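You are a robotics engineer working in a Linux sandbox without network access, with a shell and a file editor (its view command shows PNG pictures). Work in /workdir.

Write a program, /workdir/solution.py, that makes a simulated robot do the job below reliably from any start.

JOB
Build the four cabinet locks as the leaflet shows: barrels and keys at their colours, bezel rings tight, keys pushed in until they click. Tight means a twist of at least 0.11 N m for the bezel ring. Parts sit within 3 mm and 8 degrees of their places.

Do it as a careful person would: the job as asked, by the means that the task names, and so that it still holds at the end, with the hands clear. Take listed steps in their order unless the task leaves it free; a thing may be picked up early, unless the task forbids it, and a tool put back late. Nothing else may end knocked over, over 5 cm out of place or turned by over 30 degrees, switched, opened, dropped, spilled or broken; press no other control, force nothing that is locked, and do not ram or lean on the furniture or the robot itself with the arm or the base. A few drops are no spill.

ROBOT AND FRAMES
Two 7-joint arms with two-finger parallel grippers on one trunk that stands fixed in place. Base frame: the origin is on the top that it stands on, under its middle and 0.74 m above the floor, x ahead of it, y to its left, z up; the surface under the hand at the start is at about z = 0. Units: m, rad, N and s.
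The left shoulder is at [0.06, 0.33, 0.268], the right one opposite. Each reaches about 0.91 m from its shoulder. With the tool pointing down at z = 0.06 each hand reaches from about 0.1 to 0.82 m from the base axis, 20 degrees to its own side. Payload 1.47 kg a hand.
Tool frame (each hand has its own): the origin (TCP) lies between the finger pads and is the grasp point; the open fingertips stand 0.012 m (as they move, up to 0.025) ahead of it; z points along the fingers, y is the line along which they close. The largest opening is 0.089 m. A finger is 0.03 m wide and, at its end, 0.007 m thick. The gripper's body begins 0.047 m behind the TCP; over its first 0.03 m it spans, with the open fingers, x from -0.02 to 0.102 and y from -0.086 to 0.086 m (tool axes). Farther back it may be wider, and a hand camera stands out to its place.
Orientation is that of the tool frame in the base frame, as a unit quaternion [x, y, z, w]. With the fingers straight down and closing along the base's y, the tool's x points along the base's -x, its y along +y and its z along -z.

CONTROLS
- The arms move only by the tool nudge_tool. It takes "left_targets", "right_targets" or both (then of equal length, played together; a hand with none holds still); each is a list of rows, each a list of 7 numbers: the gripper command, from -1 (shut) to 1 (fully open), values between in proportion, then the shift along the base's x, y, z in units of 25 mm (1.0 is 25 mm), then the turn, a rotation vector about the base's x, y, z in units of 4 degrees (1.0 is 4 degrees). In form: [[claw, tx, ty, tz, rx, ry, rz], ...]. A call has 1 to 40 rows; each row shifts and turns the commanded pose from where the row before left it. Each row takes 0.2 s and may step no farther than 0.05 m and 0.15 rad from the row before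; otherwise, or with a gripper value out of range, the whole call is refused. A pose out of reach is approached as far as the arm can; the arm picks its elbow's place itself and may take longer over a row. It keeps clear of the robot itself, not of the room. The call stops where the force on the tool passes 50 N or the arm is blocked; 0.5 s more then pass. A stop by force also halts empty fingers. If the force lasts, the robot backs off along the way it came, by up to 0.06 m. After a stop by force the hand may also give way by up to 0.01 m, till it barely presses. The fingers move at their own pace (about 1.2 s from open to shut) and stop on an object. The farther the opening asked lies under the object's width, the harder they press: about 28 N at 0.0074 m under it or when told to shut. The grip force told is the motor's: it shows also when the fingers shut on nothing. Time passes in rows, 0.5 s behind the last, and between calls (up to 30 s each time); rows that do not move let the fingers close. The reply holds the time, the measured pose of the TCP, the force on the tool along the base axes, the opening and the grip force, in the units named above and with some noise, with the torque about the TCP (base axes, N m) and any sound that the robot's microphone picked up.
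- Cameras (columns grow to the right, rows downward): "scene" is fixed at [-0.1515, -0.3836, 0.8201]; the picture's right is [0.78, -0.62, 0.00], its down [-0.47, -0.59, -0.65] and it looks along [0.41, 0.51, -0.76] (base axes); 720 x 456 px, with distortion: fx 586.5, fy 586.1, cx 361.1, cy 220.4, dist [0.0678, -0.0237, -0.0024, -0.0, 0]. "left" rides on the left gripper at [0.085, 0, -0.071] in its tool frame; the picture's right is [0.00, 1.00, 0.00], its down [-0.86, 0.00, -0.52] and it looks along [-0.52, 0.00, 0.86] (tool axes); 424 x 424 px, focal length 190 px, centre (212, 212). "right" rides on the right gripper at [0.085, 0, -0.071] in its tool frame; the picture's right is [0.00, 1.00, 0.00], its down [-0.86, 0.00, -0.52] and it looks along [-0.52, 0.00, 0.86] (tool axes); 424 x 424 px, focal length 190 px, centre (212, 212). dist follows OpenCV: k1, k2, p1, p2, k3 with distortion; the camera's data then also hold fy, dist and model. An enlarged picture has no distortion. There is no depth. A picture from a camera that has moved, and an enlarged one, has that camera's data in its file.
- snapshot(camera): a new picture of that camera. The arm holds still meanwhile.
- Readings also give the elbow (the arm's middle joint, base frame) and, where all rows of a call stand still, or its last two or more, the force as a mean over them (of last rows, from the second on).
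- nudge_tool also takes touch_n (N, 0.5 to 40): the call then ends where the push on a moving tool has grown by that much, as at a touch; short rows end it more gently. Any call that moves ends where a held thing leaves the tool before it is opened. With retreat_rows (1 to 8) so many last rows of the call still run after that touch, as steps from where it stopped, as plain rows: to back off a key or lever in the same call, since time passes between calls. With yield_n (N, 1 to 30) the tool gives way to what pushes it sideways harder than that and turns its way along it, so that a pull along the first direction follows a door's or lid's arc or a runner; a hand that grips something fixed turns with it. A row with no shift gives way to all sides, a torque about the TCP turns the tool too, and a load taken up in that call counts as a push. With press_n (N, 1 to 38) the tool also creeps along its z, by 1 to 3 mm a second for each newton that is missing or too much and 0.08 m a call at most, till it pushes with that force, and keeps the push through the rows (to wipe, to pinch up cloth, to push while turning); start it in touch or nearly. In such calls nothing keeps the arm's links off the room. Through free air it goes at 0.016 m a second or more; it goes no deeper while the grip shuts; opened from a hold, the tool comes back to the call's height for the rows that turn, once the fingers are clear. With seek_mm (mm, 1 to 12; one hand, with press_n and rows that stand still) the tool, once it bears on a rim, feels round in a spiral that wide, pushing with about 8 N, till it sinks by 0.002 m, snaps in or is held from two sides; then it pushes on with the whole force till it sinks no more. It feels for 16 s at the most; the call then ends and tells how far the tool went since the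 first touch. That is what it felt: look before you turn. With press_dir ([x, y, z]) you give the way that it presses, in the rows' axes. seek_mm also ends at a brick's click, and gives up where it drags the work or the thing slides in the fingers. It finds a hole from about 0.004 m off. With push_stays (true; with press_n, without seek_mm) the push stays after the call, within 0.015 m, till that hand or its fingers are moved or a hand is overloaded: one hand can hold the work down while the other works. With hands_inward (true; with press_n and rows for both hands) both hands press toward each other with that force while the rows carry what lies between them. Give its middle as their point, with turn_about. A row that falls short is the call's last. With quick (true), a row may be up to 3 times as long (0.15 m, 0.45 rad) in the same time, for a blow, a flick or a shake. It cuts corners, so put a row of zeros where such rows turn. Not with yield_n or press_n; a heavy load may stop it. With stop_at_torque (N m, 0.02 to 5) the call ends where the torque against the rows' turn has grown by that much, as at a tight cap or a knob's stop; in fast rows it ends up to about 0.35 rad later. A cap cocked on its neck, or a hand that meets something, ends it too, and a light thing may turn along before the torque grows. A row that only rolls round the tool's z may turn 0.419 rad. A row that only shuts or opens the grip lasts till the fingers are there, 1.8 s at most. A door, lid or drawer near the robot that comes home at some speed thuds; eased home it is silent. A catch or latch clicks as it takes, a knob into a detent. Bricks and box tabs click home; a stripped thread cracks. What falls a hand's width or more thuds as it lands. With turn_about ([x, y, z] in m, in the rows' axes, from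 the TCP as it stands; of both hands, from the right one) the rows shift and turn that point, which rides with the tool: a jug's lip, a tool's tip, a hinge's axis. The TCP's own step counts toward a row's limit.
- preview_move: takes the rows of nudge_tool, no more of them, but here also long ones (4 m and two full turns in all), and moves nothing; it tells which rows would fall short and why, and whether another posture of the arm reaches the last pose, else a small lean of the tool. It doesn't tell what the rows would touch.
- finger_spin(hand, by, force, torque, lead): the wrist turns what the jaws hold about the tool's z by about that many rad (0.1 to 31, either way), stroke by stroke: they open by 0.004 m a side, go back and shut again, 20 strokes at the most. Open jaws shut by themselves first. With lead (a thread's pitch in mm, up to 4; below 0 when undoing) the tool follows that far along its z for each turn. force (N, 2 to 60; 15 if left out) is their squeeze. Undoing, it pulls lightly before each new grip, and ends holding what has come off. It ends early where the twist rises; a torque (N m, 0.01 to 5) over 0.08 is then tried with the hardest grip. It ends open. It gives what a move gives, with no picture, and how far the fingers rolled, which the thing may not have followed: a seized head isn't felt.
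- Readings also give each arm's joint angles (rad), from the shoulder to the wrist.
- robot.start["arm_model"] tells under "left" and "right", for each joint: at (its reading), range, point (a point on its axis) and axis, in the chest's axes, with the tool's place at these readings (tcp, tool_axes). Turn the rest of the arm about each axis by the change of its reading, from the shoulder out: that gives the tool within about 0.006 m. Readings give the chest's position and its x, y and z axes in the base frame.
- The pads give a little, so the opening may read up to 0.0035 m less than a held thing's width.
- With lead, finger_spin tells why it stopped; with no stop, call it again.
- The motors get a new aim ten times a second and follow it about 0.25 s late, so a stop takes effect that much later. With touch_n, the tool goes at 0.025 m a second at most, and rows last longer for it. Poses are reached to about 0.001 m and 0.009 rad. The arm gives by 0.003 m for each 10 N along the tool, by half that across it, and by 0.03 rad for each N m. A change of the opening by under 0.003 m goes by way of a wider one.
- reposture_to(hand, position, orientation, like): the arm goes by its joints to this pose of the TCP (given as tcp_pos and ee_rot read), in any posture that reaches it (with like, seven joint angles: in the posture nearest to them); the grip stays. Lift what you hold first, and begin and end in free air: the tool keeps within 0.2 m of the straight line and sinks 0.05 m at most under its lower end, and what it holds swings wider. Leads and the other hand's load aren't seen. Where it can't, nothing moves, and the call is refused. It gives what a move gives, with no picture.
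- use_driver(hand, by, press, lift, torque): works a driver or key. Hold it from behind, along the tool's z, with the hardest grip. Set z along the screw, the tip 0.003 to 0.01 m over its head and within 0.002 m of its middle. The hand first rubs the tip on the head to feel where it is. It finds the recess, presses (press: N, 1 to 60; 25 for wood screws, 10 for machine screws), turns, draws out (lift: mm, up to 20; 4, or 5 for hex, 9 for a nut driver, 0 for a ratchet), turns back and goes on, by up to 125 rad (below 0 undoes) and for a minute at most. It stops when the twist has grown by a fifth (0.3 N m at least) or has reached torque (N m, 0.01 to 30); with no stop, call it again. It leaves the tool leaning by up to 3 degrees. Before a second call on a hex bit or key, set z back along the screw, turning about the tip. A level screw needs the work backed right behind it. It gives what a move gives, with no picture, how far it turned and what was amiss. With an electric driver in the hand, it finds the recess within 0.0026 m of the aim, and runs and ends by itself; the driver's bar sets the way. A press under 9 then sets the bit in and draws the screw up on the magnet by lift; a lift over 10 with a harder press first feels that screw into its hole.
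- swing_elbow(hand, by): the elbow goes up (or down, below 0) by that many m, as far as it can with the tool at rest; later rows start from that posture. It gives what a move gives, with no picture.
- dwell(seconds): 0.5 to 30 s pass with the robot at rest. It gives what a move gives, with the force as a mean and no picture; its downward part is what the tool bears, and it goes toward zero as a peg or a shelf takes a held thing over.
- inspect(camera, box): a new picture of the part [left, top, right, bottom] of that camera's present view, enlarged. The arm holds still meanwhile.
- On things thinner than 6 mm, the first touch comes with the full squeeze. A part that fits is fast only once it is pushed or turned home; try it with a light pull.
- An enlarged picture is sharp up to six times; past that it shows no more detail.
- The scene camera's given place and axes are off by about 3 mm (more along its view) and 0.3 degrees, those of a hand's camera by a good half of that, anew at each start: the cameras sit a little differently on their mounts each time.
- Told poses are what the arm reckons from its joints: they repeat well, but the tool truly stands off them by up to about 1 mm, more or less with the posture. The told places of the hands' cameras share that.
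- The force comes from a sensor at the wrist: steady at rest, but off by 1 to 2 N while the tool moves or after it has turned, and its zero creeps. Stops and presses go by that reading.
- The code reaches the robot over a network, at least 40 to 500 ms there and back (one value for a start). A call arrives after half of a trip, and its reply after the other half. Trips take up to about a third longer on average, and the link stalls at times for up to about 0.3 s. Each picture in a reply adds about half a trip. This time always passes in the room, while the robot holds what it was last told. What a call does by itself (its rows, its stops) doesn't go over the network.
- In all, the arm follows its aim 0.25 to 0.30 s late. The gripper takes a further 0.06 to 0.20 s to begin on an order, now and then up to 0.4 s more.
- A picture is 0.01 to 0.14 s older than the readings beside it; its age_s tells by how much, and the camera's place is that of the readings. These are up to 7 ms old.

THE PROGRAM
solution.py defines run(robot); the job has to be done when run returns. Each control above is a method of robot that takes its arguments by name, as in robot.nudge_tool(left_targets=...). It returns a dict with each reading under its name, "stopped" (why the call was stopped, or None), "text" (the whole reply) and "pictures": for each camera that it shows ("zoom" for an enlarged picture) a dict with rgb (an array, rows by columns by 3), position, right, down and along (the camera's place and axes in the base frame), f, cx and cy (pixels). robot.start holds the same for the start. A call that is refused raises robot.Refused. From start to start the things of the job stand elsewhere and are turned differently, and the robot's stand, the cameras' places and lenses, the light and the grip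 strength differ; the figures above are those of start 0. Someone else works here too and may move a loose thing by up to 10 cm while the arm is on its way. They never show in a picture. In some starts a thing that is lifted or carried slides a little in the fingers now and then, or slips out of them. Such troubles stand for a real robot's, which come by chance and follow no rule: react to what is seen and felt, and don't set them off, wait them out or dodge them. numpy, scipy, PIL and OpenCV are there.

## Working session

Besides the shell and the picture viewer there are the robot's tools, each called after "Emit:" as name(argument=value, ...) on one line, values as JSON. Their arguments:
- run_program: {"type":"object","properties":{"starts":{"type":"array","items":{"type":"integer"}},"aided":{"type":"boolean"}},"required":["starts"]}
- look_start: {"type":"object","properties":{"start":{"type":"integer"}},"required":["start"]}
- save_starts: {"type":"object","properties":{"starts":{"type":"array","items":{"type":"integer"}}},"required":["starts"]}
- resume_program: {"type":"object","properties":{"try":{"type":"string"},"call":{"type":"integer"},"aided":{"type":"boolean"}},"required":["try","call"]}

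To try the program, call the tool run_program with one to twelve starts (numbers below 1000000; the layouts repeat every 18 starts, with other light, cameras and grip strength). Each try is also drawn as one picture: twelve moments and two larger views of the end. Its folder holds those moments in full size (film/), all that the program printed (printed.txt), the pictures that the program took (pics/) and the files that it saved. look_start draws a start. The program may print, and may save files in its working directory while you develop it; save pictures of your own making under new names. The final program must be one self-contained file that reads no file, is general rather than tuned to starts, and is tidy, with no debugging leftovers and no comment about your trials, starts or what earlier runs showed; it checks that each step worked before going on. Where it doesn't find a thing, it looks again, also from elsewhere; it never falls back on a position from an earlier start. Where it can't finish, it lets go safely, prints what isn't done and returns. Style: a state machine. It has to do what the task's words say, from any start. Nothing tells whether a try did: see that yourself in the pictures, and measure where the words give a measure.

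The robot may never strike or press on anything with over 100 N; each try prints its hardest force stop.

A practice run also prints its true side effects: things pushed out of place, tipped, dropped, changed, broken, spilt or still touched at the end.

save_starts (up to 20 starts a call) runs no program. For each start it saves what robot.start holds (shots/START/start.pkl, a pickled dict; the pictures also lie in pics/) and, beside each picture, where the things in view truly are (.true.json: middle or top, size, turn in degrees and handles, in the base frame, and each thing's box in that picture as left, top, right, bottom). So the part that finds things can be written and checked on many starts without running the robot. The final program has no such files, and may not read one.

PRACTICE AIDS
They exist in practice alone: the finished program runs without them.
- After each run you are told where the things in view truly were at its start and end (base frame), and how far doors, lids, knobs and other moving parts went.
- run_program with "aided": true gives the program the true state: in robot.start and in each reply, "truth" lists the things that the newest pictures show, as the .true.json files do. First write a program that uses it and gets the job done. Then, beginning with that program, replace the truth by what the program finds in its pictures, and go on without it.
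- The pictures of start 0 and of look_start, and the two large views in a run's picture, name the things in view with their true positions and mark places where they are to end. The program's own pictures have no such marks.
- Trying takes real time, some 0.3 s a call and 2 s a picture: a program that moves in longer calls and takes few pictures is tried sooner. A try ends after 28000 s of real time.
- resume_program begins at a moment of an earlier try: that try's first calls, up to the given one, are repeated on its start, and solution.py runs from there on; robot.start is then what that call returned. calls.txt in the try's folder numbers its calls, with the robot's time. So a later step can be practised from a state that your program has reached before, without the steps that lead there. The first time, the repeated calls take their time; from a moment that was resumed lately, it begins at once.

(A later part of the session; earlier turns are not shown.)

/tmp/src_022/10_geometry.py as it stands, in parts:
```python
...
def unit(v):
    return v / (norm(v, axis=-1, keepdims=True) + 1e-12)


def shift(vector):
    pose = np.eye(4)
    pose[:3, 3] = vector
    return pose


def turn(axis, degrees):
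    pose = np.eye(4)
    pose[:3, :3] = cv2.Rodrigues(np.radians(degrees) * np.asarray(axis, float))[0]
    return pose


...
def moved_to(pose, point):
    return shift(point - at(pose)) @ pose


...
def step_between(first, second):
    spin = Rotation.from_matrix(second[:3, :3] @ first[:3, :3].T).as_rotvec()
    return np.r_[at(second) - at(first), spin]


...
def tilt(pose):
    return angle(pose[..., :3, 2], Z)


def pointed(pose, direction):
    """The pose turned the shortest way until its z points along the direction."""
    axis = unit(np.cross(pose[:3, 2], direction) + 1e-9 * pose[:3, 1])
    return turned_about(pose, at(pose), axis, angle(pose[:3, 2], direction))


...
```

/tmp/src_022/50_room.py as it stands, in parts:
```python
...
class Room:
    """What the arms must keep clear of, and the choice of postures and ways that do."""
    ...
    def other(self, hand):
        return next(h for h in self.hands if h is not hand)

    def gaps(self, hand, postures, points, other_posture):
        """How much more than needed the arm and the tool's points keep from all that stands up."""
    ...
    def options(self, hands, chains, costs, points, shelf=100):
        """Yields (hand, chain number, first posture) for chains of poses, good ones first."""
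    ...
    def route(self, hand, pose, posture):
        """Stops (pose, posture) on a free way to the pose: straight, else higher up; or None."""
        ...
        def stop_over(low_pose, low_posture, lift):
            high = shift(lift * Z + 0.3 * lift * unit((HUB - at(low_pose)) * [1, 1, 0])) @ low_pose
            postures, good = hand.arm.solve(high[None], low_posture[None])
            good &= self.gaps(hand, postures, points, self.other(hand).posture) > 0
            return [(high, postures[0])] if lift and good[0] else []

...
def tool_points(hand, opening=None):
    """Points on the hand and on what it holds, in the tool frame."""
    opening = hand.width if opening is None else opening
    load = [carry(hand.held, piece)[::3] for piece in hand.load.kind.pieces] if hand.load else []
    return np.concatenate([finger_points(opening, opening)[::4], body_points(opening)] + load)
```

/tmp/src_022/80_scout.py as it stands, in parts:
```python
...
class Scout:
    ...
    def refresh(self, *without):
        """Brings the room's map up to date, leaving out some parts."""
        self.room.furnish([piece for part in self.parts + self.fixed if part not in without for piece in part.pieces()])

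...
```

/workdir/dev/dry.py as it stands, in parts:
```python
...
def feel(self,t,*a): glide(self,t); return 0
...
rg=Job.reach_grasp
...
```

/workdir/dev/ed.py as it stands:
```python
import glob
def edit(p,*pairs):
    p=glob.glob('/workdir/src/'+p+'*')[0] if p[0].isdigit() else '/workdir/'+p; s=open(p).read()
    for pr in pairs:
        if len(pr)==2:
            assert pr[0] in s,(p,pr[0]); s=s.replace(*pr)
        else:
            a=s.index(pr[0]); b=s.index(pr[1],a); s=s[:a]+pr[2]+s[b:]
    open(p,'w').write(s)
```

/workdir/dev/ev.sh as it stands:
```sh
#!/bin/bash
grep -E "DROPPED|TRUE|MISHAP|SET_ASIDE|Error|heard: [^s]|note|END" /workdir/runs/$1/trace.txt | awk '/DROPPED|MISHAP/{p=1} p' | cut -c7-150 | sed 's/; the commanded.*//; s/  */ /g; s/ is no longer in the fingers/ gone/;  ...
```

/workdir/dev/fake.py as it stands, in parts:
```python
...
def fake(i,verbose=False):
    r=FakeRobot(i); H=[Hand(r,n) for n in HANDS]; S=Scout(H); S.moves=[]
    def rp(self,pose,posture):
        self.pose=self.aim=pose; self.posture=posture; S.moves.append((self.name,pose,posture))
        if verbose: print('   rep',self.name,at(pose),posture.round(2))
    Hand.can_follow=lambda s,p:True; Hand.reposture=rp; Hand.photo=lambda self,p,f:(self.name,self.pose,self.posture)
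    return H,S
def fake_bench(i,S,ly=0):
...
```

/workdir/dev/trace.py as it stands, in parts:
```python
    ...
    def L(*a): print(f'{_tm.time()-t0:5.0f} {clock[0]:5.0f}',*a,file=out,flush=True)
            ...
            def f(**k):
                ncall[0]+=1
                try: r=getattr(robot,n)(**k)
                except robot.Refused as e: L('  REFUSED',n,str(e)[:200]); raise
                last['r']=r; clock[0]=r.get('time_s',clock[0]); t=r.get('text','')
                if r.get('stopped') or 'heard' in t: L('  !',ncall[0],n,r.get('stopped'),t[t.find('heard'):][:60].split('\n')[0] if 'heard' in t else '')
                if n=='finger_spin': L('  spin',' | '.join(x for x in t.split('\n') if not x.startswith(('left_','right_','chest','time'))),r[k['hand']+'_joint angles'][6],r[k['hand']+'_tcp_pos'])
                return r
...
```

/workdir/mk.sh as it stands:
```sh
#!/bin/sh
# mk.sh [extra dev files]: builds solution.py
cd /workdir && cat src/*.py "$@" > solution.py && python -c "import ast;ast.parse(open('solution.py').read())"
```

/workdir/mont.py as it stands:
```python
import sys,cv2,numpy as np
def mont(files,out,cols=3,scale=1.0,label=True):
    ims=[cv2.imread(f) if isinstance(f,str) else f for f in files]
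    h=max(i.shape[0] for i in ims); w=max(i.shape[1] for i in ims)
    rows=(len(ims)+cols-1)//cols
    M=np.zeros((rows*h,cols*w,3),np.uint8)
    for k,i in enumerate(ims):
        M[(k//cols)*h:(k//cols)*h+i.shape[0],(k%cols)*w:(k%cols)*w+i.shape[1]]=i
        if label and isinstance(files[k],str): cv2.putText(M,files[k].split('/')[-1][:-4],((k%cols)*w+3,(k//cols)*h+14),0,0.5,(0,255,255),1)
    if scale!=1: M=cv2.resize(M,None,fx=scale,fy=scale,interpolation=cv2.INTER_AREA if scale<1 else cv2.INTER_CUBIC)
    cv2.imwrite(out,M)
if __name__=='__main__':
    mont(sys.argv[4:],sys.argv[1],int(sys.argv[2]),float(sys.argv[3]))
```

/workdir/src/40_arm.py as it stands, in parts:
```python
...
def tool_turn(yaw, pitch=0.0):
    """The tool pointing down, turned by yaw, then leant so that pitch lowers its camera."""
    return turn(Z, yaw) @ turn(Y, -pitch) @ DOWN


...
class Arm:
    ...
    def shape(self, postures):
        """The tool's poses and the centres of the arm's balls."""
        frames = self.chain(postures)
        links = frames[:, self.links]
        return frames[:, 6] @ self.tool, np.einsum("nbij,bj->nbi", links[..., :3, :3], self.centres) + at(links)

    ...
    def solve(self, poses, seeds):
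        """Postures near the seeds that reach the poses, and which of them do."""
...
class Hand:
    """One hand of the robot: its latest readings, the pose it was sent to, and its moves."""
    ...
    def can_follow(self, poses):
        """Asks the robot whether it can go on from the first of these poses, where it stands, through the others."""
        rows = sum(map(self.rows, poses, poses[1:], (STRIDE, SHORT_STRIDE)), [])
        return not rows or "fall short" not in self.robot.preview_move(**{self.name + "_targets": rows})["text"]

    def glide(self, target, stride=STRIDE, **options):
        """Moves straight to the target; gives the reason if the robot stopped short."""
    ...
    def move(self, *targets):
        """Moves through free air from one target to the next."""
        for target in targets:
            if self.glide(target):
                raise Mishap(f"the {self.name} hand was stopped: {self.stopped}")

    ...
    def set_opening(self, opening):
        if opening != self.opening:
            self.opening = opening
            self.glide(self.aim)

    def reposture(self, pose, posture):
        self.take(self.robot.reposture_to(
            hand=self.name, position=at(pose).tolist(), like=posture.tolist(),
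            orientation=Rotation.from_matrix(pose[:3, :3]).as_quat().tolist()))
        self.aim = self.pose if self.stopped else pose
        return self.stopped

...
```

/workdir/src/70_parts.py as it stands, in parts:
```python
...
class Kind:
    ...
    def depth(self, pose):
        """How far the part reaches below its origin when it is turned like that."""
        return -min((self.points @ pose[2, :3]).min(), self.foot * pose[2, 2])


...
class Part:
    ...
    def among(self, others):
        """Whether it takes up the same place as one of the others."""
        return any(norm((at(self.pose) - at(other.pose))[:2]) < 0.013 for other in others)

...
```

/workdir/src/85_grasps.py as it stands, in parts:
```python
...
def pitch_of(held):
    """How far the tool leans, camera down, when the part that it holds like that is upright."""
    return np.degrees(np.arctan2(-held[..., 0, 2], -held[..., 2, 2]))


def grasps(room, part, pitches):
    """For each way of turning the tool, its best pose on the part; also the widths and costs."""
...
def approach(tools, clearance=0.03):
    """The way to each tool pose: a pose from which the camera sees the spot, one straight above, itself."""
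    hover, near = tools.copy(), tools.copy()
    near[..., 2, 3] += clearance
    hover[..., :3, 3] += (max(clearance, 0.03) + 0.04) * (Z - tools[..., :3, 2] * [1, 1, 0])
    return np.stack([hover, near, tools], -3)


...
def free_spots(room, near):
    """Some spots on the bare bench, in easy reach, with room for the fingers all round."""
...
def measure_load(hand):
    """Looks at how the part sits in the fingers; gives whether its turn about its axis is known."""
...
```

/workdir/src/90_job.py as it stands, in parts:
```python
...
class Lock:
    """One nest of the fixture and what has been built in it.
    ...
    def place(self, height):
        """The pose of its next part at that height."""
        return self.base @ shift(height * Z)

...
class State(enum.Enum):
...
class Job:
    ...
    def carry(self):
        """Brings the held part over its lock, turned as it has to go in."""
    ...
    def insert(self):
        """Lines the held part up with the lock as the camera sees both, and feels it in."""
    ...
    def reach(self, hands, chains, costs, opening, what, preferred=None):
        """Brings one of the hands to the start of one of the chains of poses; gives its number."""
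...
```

```bash
cd /workdir && python - <<'E'
import sys; sys.path.insert(0,'/workdir/dev')
from ed import edit
edit('50',
 ("MARGINS, OWN_GAP = (1, 3, 6, 10, 50), 0.02","MARGINS, OWN_GAP, SPARE = (1, 3, 6, 10, 50), 0.02, 0.015"),
 ('''    def gaps(self, hand, postures, points, other_posture):
        """How much more than needed the arm and the tool's points keep from all that stands up."""
''','''    def gaps(self, hand, postures, points, other_posture, spare=0.0):
        """How much more than needed the arm and the tool's points keep from all that stands up.

        spare is needed in addition from the robot itself and from the leaflet.
        """
'''),
 ("np.where(sizes, 0.032, 0.02)\n","np.where(sizes, 0.032, 0.02) - spare\n        solids = [(MAST_BAR, 0.009 + spare), (self.leaflet, np.minimum(0.3 * moving[..., 2] - 4 * MM, 0.015) + spare)]\n"),
 ("[(MAST_BAR, 0.009), (self.leaflet, 0.015)] + [(w, 0.02) for w in self.walls]","solids + [(wall, 0.02) for wall in self.walls]"),
 ("arm.radii[-4:]] + OWN_GAP","arm.radii[-4:]] + OWN_GAP + spare"),
 ("    def follow(self",'''    def cramped(self, hand, posture):
        return self.gaps(hand, posture[None], tool_points(hand), self.other(hand).posture, SPARE)[0] < 0

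    def follow(self'''),
 ("np.minimum(self.gaps(hand, postures, points, self.other(hand).posture),","np.minimum(self.gaps(hand, postures, points, self.other(hand).posture, SPARE),"),
 ("            good &= self.gaps(hand, postures, points, self.other(hand).posture) > 0\n            return [(high, postures[0])] if lift and good[0] else []",
  "            return [(high, postures[0])] if lift and good[0] and not self.cramped(hand, postures[0]) else []"),
 ("        lifts = (0, 0.04, 0.1, 0.2)\n","            for first, last in zip(",
  """        lifts, cramped, known = (0, 0.04, 0.1, 0.2), self.cramped(hand, posture), {}
        leave = {lift: stop_over(hand.pose, hand.posture, lift) for lift in lifts}
        arrive = {lift: stop_over(pose, posture, lift) for lift in lifts}
        pairs = sorted(((up, down) for up in lifts for down in lifts if arrive[down] or not cramped), key=sum)
        for between, (up, down) in itertools.product(([], [middle]), pairs):
            stops = leave[up] + between + arrive[down] + [(pose, posture)]
"""),
 ('''        """One leg of a route, done in thirds if the robot refuses it whole; gives whether it got there."""
        start = (hand.aim, hand.posture)
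''','''        """One leg of a route, done in thirds if the robot refuses it whole; gives whether it got there.

        A cramped pose is entered in a straight line: by its joints the robot might choose another posture.
        """
        start = (hand.aim, hand.posture)
'''),
 ("            if hand.reposture(pose, posture):\n                raise","""            if self.cramped(hand, posture):
                if abs(posture - hand.posture).max() > 1 or not hand.can_follow([hand.aim, pose]):
                    return False
                hand.move(pose)
            elif hand.reposture(pose, posture):
                raise"""))
edit('70',("pose, 0.012, colour, kind.paint)) for view in small","pose, 0.018, colour, kind.paint)) for view in small"))
edit('90',
 ("        if part.kind is KEYS:\n            places = [thing","        places = np.reshape",
  """        pitch, places = pitch_of(held), []
        for lean in tilts:
            if part.kind is KEYS and not lean:
                places += [thing.pose @ turn(Z, spin) for thing in self.scout.fixed for spin in (0, 180)
                           if thing.kind is HOLDERS and not thing.among(self.scout.parts)]
            else:
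                rest = turn(Y, np.copysign(lean, pitch)) @ pointed(tool_turn(0, pitch) @ held, Z)
                places += [shift(spot + part.kind.depth(rest) * Z) @ turn(Z, spin) @ moved_to(rest, np.zeros(3))
                           for spot in free_spots(self.room, at(part.pose)) for spin in AROUND[::2]]
"""),
 ("carry(hand.pose, TIP * Z) * [1, 1, 0] + 0.02 * Z\n",
  """carry(hand.pose, TIP * Z) * [1, 1, 0] + 0.02 * Z
            if norm(self.last_seen - at(lock.base)) < 0.04:
                lock.expect()
"""),
 ("        lock.pending, lock.fast = step.seat, step.kind in (HOUSINGS, BARRELS)\n","        lock.expect()\n"),
 ("    def needs(self):",'''    def expect(self):
        """Notes that its next part may be in it from now on."""
        self.pending, self.fast = self.step.seat, self.step.kind in (HOUSINGS, BARRELS)

    def needs(self):'''),
 ("""            if self.hand.load:
                self.hand.feel(moved_to(self.hand.aim, at(self.hand.aim) * [1, 1, 0]), 3, SHORT_STRIDE)
                self.release(shift(0.1 * Z) @ self.hand.aim)
""","            self.put_down()\n"),
 ("        if not hand.load and not hand.opening:","        if lock and lock.failures > TRIES_PER_STEP + 1:\n            self.put_down()\n        if not hand.load and not hand.opening:"),
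 ("    def release(self, hover):",'''    def put_down(self):
        """Lowers what the hand holds, if anything, until it rests, and lets go."""
        hand = self.hand
        if hand.load:
            hand.feel(moved_to(hand.aim, at(hand.aim) * [1, 1, 0]), 3, SHORT_STRIDE)
            self.release(shift(0.1 * Z) @ hand.aim)

    def release(self, hover):'''))
E
sed -n 25,60p dev/dry.py
```

```text
    if tilt(h)<179 or abs(h[0,3])>.001 or time.time()-t0>2: print('   ',p,(at(p.pose)*1000).round(),f'tilt {tilt(p.pose):.0f}',self.hand.name,f'tooltilt {180-tilt(g):.0f} pitch {np.degrees(np.arctan2(-h[0,2],-h[2,2])):.0f}',(at(h)*1000).round(1),w,f'{time.time()-t0:.1f}s')
    return g,w
Job.reach_grasp=reach_grasp
af=Job.after
def after(self,t): print('    MISHAP',t); return af(self,t)
Job.after=after
WAY={}
for i in [int(a) for a in sys.argv[1:]]:
    H,S=fake(i); J=Job(H[0].robot); J.hands,J.scout,J.room,J.hand=H,S,S.room,H[0]
    for h in H: h.set_opening(.03)
    T=fake_bench(i,S); print(i); t0=time.time()
    n=[r for r in RUNS if r%18==i]; log=load10(n[0])[1] if n else []
    for t in T:
        k,c=kind_of(t['name'])
        if not k: continue
        po=shift(np.array(t['centre'])+[0,0,.015*(k is KEYS)])@turn(Z,t['yaw']+90*(k is KEYS))
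        if t['tilt']>5:
            V=[e['v'] for e in log if e['tag']==t['name'] and norm(e['point']-t['centre'])<.01]
            if V: po=S.identify(V[:2],at(po),[(k,c)]).pose
            else:
                a=raised(circle(.014),0); d=-(a*height_at(S.room.floor,at(po)+a)[:,None]).sum(0); po=shift(at(po))@turn(Z,heading(d))@turn(Y,t['tilt'])
        S.note(Part(k,c,po,1))
    S.fixed+=[Part(CUPS,None,S.fixture@shift([x,-.205,.015])) for x in(-.051,.003,.057,.111)]; S.refresh()
    def survey():
        J.locks=[Lock(c,S.fixture@shift(y*MM*Y)) for c,y in zip(S.colours,NEST_ROW)]; return State.CHOOSE
    J.survey=survey
    def ex(p,w):
        if getattr(J,'dropped',None): print('    aside',J.dropped,(at(J.dropped.pose)*1000).round()); S.note(J.dropped); J.dropped=None
    S.examine=ex; S.hunt=lambda *a:False; S.overviews=lambda s:[]
    J.run(); print('  ',[l.done for l in J.locks],len(S.moves),'moves',f'{time.time()-t0:.0f}s')
```

```bash
cd /workdir && python - <<'E'
s=open('dev/dry.py').read()
s=s.replace("WAY={}\n","""CR=[0]; hop0=Room.hop
def hop(s,h,p,q,*a):
    CR[0]+=s.cramped(h,q); return hop0(s,h,p,q,*a)
Room.hop=hop
""").replace("'moves',f","'moves',CR,'cramped',f")
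open('dev/dry.py','w').write(s)
E
(timeout 550 python dev/dry.py 0 1 2 3 4 5 6 7 8 > /tmp/d1.txt 2>&1 &  timeout 550 python dev/dry.py 9 10 11 12 13 14 15 16 17 > /tmp/d2.txt 2>&1; wait); cat /tmp/d1.txt /tmp/d2.txt | grep -vE "tooltilt" | sed 's/aside.*/A/' | tr '\n' ' ' | sed 's/  */ /g' | cut -c1-2500
```

```text
0 A [4, 4, 4, 4] 44 moves [np.int64(0)] cramped 12s 1 [4, 4, 4, 4] 44 moves [np.int64(0)] cramped 10s 2 A [4, 4, 4, 4] 47 moves [np.int64(2)] cramped 15s 3 [4, 4, 4, 4] 43 moves [np.int64(2)] cramped 9s 4 A A A [4, 4, 4, 4] 54 moves [np.int64(4)] cramped 17s 5 A [4, 4, 4, 4] 49 moves [np.int64(4)] cramped 13s 6 A [4, 4, 4, 4] 47 moves [np.int64(4)] cramped 11s 7 [4, 4, 4, 4] 41 moves [np.int64(4)] cramped 13s 8 [4, 4, 4, 4] 42 moves [np.int64(5)] cramped 16s 9 A [4, 4, 4, 4] 52 moves [np.int64(1)] cramped 20s 10 [4, 4, 4, 4] 49 moves [np.int64(2)] cramped 14s 11 [4, 4, 4, 4] 44 moves [np.int64(2)] cramped 10s 12 A [4, 4, 4, 4] 46 moves [np.int64(2)] cramped 19s 13 A [4, 4, 4, 4] 48 moves [np.int64(2)] cramped 13s 14 [4, 4, 4, 4] 47 moves [np.int64(4)] cramped 15s 15 MISHAP no hand can reach the bezel ring A MISHAP no hand can reach the bezel ring Not done: the blue lock lacks its bezel ring, key (the bezel ring was not found). [4, 4, 4, 2] 40 moves [np.int64(4)] cramped 21s 16 A [4, 4, 4, 4] 50 moves [np.int64(4)] cramped 12s 17 [4, 4, 4, 4] 42 moves [np.int64(4)] cramped 10s 
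```

```bash
cd /workdir && awk '/^15/{p=1} /^16/{p=0} p' /tmp/d2.txt; cat > /tmp/t5.py <<'E'
exec(open('/workdir/dev/lib.py').read()); exec(open('/workdir/dev/fake.py').read())
H,S=fake(15); T=fake_bench(15,S); R=S.room
for h in H: h.width=h.opening=.03; h.posture=h.rest; h.pose=h.aim=h.rest_pose
for t in T:
    if 'ring' not in t['name']: continue
    print(t['centre'],t['tilt'])
    p=Part(RINGS,None,shift(t['centre'])); tools,w,c=grasps(R,p,PITCHES); ch=approach(tools,.013)
    for h,i,q in itertools.islice(R.options(H,ch,c,tool_points(H[0],.0376)),3):
        o=[]
        for lift in (0,.04,.1,.2):
            hi=shift(lift*Z+.3*lift*unit((HUB-at(ch[i,0]))*[1,1,0]))@ch[i,0]; qq,ok=h.arm.solve(hi[None],q[None])
            o.append((bool(ok[0]),round(1000*float(R.gaps(h,qq,tool_points(h),R.other(h).rest,SPARE)[0]))))
        print('  ',h.name,q.round(2),round(180-tilt(tools[i])),o,R.route(h,ch[i,0],q) is not None)
print(H[0].arm.limits)
E
timeout 300 python /tmp/t5.py
```

```text
15
    housing [ 21. 224.  17.] tilt 0 left tooltilt 30 pitch 30 [ 8.   0.  32.4] 0.021 1.6s
    yellow barrel [  83. -217.   17.] tilt 0 right tooltilt 22 pitch 22 [ 5.5  0.  28.6] 0.014400000000000001 1.7s
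    MISHAP no hand can reach the bezel ring
    aside bezel ring [246.  82.  49.]
    MISHAP no hand can reach the bezel ring
    green key [ 195. -266.   48.] tilt 0 right tooltilt 15 pitch 15 [ 1.8  0.  17.8] 0.006200000000000001 0.4s
Not done: the blue lock lacks its bezel ring, key (the bezel ring was not found).
   [4, 4, 4, 2] 40 moves [np.int64(4)] cramped 21s
[0.148, 0.183, 0.011] 17
   right [ 1.35  0.34  0.    1.97  0.18  0.87 -1.91] 8 [(True, -5), (True, -12), (True, 2), (True, 47)] False
   right [1.35 0.29 0.   2.06 0.19 0.76 1.73] 8 [(True, 6), (True, 26), (True, 42), (True, 62)] True
   right [1.36 0.27 0.   2.1  0.18 0.71 2.01] 8 [(True, 7), (True, 27), (True, 48), (True, 70)] True
[0.211, 0.207, 0.015] 0
   right [ 1.3   0.43  0.    1.84 -0.    0.88 -0.27] 0 [(True, 8), (True, 1), (True, 6), (True, -5)] True
   right [ 1.3   0.43  0.    1.84 -0.    0.88 -0.01] 0 [(True, 8), (True, 1), (True, 6), (True, -10)] True
   right [ 1.3   0.43  0.    1.84 -0.    0.88  0.25] 0 [(True, 8), (True, 1), (True, 6), (True, -8)] True
[0.43, 0.302, 0.007] 0
   left [ 0.08 -0.11  0.    2.58 -0.    0.67 -0.19] 0 [(True, 13), (True, 19), (True, 52), (True, 111)] True
   left [ 0.08 -0.11  0.    2.58 -0.    0.67 -1.5 ] 0 [(True, 41), (True, 38), (True, 79), (True, 111)] True
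   left [ 0.08 -0.11  0.    2.58 -0.    0.67 -1.76] 0 [(True, 27), (True, 42), (True, 79), (True, 111)] True
[0.375, 0.304, 0.012] 26
   left [ 0.08 -0.31  0.    2.75 -0.    0.7  -0.18] 0 [(True, 38), (True, 59), (True, 97), (True, 97)] True
   left [ 0.08 -0.31  0.    2.75 -0.    0.7  -0.96] 0 [(True, 61), (True, 81), (True, 109), (True, 97)] True
   left [ 0.08 -0.31  0.    2.75 -0.    0.7   0.08] 0 [(True, 41), (True, 61), (True, 99), (True, 97)] True
[[-3.0543  3.0543]
 [-2.0246  2.0595]
 [-3.0543  3.0543]
 [-0.0524  3.1591]
 [-3.0543  3.0543]
 [-1.6581  3.1067]
 [-3.0543  3.0543]]
```

```bash
cd /workdir && python - <<'E'
s=open('dev/dry.py').read()
s=s.replace("CR=[0];","""rt=Room.route
def route(s,h,p,q):
    r=rt(s,h,p,q)
    if r is None: print('      noroute',h.name,h.posture.round(2),s.cramped(h,h.posture),q.round(2),s.cramped(h,q),s.other(h).posture.round(2))
    return r
Room.route=route
CR=[0];""")
open('/tmp/dry2.py','w').write(s)
E
timeout 300 python /tmp/dry2.py 15 | cut -c1-200 | head -12
```

```text
15
    housing [ 21. 224.  17.] tilt 0 left tooltilt 30 pitch 30 [ 8.   0.  32.4] 0.021 1.7s
    yellow barrel [  83. -217.   17.] tilt 0 right tooltilt 22 pitch 22 [ 5.5  0.  28.6] 0.014400000000000001 1.7s
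      noroute left [-0.04 -0.69  0.    2.23 -0.    1.6  -0.56] False [ 1.81 -0.32  0.    2.86  2.7  -0.73 -0.98] True [-0.67 -0.53  0.    2.19  0.    1.48 -1.2 ]
      noroute left [-0.04 -0.69  0.    2.23 -0.    1.6  -0.56] False [ 1.81 -0.32  0.    2.86  2.7  -0.73 -1.24] True [-0.67 -0.53  0.    2.19  0.    1.48 -1.2 ]
      noroute left [-0.04 -0.69  0.    2.23 -0.    1.6  -0.56] False [ 1.81 -0.32  0.    2.86  2.7  -0.73 -0.72] True [-0.67 -0.53  0.    2.19  0.    1.48 -1.2 ]
      noroute left [-0.04 -0.69  0.    2.23 -0.    1.6  -0.56] False [ 1.81 -0.32  0.    2.86  2.7  -0.73  1.9 ] True [-0.67 -0.53  0.    2.19  0.    1.48 -1.2 ]
      noroute left [-0.04 -0.69  0.    2.23 -0.    1.6  -0.56] False [ 1.81 -0.32  0.    2.86  2.7  -0.73  2.16] True [-0.67 -0.53  0.    2.19  0.    1.48 -1.2 ]
      noroute left [-0.04 -0.69  0.    2.23 -0.    1.6  -0.56] False [ 1.81 -0.32  0.    2.85  2.7  -0.73 -1.51] True [-0.67 -0.53  0.    2.19  0.    1.48 -1.2 ]
      noroute left [-0.04 -0.69  0.    2.23 -0.    1.6  -0.56] False [ 1.81 -0.32  0.    2.85  2.7  -0.73 -0.46] True [-0.67 -0.53  0.    2.19  0.    1.48 -1.2 ]
      noroute left [-0.04 -0.69  0.    2.23 -0.    1.6  -0.56] False [ 1.81 -0.33  0.    2.85  2.71 -0.74 -1.77] True [-0.67 -0.53  0.    2.19  0.    1.48 -1.2 ]
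      noroute left [-0.04 -0.69  0.    2.23 -0.    1.6  -0.56] False [ 1.81 -0.32  0.    2.86  2.7  -0.73  2.42] True [-0.67 -0.53  0.    2.19  0.    1.48 -1.2 ]
```

```bash
cd /workdir && timeout 300 python /tmp/dry2.py 15 | cut -c1-150 | awk '/barrel \[/{p=1} p' | grep -B3 -m1 MISHAP;  timeout 300 python /tmp/dry2.py 15 | grep -c noroute; cat >> /tmp/t5.py <<'E'
h=H[0]; q=np.array([[1.81,-0.32,0,2.86,2.7,-0.73,-0.98]]); t,b=h.arm.shape(q); print(at(t),b[0].round(3)[6:])
print([round(1000*float(R.gaps(h,q,tool_points(h),H[1].rest,s)[0])) for s in (0,SPARE)])
E
timeout 300 python /tmp/t5.py | tail -20
```

```text
      noroute left [-0.04 -0.69  0.    2.23 -0.    1.6  -0.56] False [ 1.81 -0.33  0.    2.85  2.71 -0.74  0.06] True [-0.67 -0.53  0.    2.19  0.    
      noroute left [-0.04 -0.69  0.    2.23 -0.    1.6  -0.56] False [ 1.81 -0.33  0.    2.85  2.71 -0.74 -2.3 ] True [-0.67 -0.53  0.    2.19  0.    
      noroute left [-0.04 -0.69  0.    2.23 -0.    1.6  -0.56] False [ 1.81 -0.32  0.    2.85  2.7  -0.73 -2.56] True [-0.67 -0.53  0.    2.19  0.    
    MISHAP no hand can reach the bezel ring
28
 [-1.6581  3.1067]
 [-3.0543  3.0543]]
[[0.1222 0.1852 0.1012]] [[ 0.002  0.344  0.268]
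 [ 0.007  0.366  0.334]
 [ 0.07   0.37   0.391]
 [ 0.074  0.388  0.448]
 [ 0.079  0.406  0.505]
 [ 0.07   0.371  0.563]
 [ 0.129  0.357  0.563]
 [ 0.093  0.275  0.572]
 [ 0.044  0.264  0.539]
 [ 0.036  0.231  0.489]
 [ 0.028  0.198  0.44 ]
 [-0.02   0.193  0.378]
 [-0.031  0.149  0.312]
 [ 0.009  0.121  0.324]
 [ 0.043  0.184  0.359]
 [ 0.057  0.184  0.311]
 [ 0.069  0.184  0.273]]
[6, -9]
```

```bash
cd /workdir && python - <<'E'
import sys; sys.path.insert(0,'/workdir/dev')
from ed import edit
edit('50',
 ("MARGINS, OWN_GAP, SPARE = (1, 3, 6, 10, 50), 0.02, 0.015","MARGINS, OWN_GAP, SPARE = (1, 3, 6, 10, 50), 0.02, 0.005"),
 ("    def cramped(self","    def follow(self",
  '''    def cramped(self, hand, posture):
        return self.gaps(hand, posture[None], tool_points(hand), self.other(hand).posture, 3 * SPARE)[0] < 0

'''),
 ("self.gaps(hand, after, points, self.other(hand).rest)","self.gaps(hand, after, points, self.other(hand).rest, 0 if link else SPARE)"),
 ("        pairs = sorted(","        for between","        pairs = sorted(itertools.product(lifts, lifts), key=lambda pair: sum(pair) + (cramped and not arrive[pair[1]]))\n"),
 ("            return [(high, postures[0])] if lift and good[0] and not self.cramped(hand, postures[0]) else []",
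  "            good &= self.gaps(hand, postures, points, self.other(hand).posture, 2 * SPARE) > 0\n            return [(high, postures[0])] if lift and good[0] else []"),
 ("        start = (hand.aim, hand.posture)\n","            elif hand.reposture",
  """        start, step = (hand.aim, hand.posture), step_between(hand.aim, pose)
        try:
            if norm(step) < 0.21 and abs(posture - hand.posture).max() < 0.8 and self.cramped(hand, posture):
                if not hand.can_follow([hand.aim, pose]):
                    return False
                hand.move(pose)
"""))
E
(timeout 550 python dev/dry.py 0 1 2 3 4 5 6 7 8 > /tmp/d1.txt 2>&1 &  timeout 550 python dev/dry.py 9 10 11 12 13 14 15 16 17 > /tmp/d2.txt 2>&1; wait); cat /tmp/d1.txt /tmp/d2.txt | grep -vE "tooltilt" | sed 's/aside.*/A/; s/moves.*//; s/.4, 4, 4, 4./ok/' | tr '\n' ' ' | sed 's/  */ /g' | cut -c1-2500
cat > /tmp/t6.py <<'E'
src=open('/workdir/dev/dry.py').read(); exec(src[:src.index('for i in [int')])
def trial(i,part,done,leaf=None):
    H,S=fake(i); J=Job(H[0].robot); J.hands,J.scout,J.room,J.hand=H,S,S.room,H[0]
    for h in H: h.set_opening(.03); h.posture=h.rest; h.pose=h.aim=h.rest_pose
    fake_bench(i,S)
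    J.locks=[Lock(c,S.fixture@shift(y*MM*Y)) for c,y in zip(S.colours,NEST_ROW)]; J.lock=l=J.locks[2]
    for k in range(done): l.stack.append(Part(l.step.built,None,l.place(l.step.end)))
    S.parts.append(part); S.refresh()
    try: g,w=rg(J,part); return f'{J.hand.name[0]}{180-tilt(g):.0f}'
    except Mishap as e: return '--'
if __name__=='__main__':
  print([trial(7,Part(BARRELS,'green',shift([.4756,-.3152,.0136])@turn(Z,a)@turn(Y,48)),1) for a in (-40,0,40)])
  for kind,z,d in((HOUSINGS,.0175,0),(RINGS,.0065,2)):
    for r in (.09,.1,.115):
        print(kind.name,r,[trial(10,Part(kind,None,shift([.06,.33,z])@turn(Z,a)@shift(r*X)),d) for a in (-120,-90,-60,-20,20,60)],flush=True)
E
timeout 560 python /tmp/t6.py; grep -m1 "note.*green barrel.*tilt 47" runs/024_start97/trace.txt
```

```text
0 A ok 44 1 ok 42 2 A ok 46 3 ok 42 4 A A ok 50 5 A ok 50 6 A ok 47 7 ok 41 8 ok 42 9 A ok 51 10 ok 50 11 ok 44 12 A ok 46 13 A ok 46 14 ok 48 15 ok 44 16 A ok 50 17 ok 42 
['r26', 'r11', 'l20']
housing 0.09 ['--', '--', 'l30', 'l30', 'l30', '--']
housing 0.1 ['--', 'l30', 'r22', 'l30', 'l30', '--']
housing 0.115 ['l45', 'l30', 'r22', 'l22', 'l22', 'l45']
bezel ring 0.09 ['--', '--', 'r22', '--', '--', '--']
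bezel ring 0.1 ['--', 'l30', 'r22', 'r15', 'l30', '--']
bezel ring 0.115 ['r60', 'l30', 'r22', 'r15', 'l30', 'l60']
  782   610   note #456 green barrel [475.7, -315.0, 13.7] tilt 47.3 yaw -8.1 0.72
```

```bash
cd /workdir && cat > dev/x6.py <<'E'
MAXMIS=45
def EXPERIMENT(job,L):
    """practice only: every barrel and key falls once after its lift; it is then brought over its lock and dumped"""
    G=globals(); rng=np.random.default_rng(int(abs(job.robot.start['pictures']['scene']['position'][1])*1e6)); done=set(); G['TRIES_PER_STEP']=6
    def skip(l): l.stack.append(Part(l.step.built,l.needs()[0][1],l.place(l.step.end))); l.failures=0
    ch=job.choose
    def choose():
        for l in job.locks:
            if l.done<4 and not l.open: L('GAVEUP',l.colour,l.step.kind.name,l.trouble); skip(l)
            while l.done<4 and l.step.kind not in G.get('KINDS',(BARRELS,KEYS)): skip(l)
        return ch()
    job.choose=choose; f=job.carry
    def carry_():
        key=(job.lock.step.kind,job.lock.colour); h=job.hand
        if key not in done:
            done.add(key); h.glide(shift(np.r_[rng.normal(0,.008,2),rng.uniform(-.03,.01)])@h.aim@turn(X,rng.normal(0,5))); h.set_opening(h.width+.012); h.set_opening(0); L('DROPPED',h.load)
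        return f()
    job.carry=carry_
    def insert():
        h=job.hand; measure_load(h); t=[t for t in LAST['r']['truth'] if t['name']==str(h.load)]; L('READY',h.load,t and t[0]['tilt'])
        c=np.array([[shift([.42,.5*h.arm.side-.1*(h.arm.side<0),.09])@turn(Z,y)@moved_to(h.aim,np.zeros(3))] for y in AROUND])
        job.room.reach(job.room.options([h],c,np.zeros(len(c)),tool_points(h)),c); job.put_down(); skip(job.lock); return State.CHOOSE
    job.insert=insert
    ph=Hand.photo; seen=[]
    def photo(h,*a):
        v=ph(h,*a)
        for t in LAST['r'].get('truth') or []:
            k=(t['name'],np.round(t['centre'],2).tolist())
            if t.get('tilt',0)>8 and t['name']==str(job.part) and t['centre'][2]<.06 and k not in seen: seen.append(k); L('  TRUE',t['centre'],t['tilt'])
        return v
    Hand.photo=photo
E
sed -i 's/DROPPED|TRUE|/DROPPED|READY|GAVEUP|TRUE|/' dev/ev.sh; ./mk.sh dev/trace.py dev/x6.py; rm -rf runs/013* runs/018*
```

```text
(no output)
```

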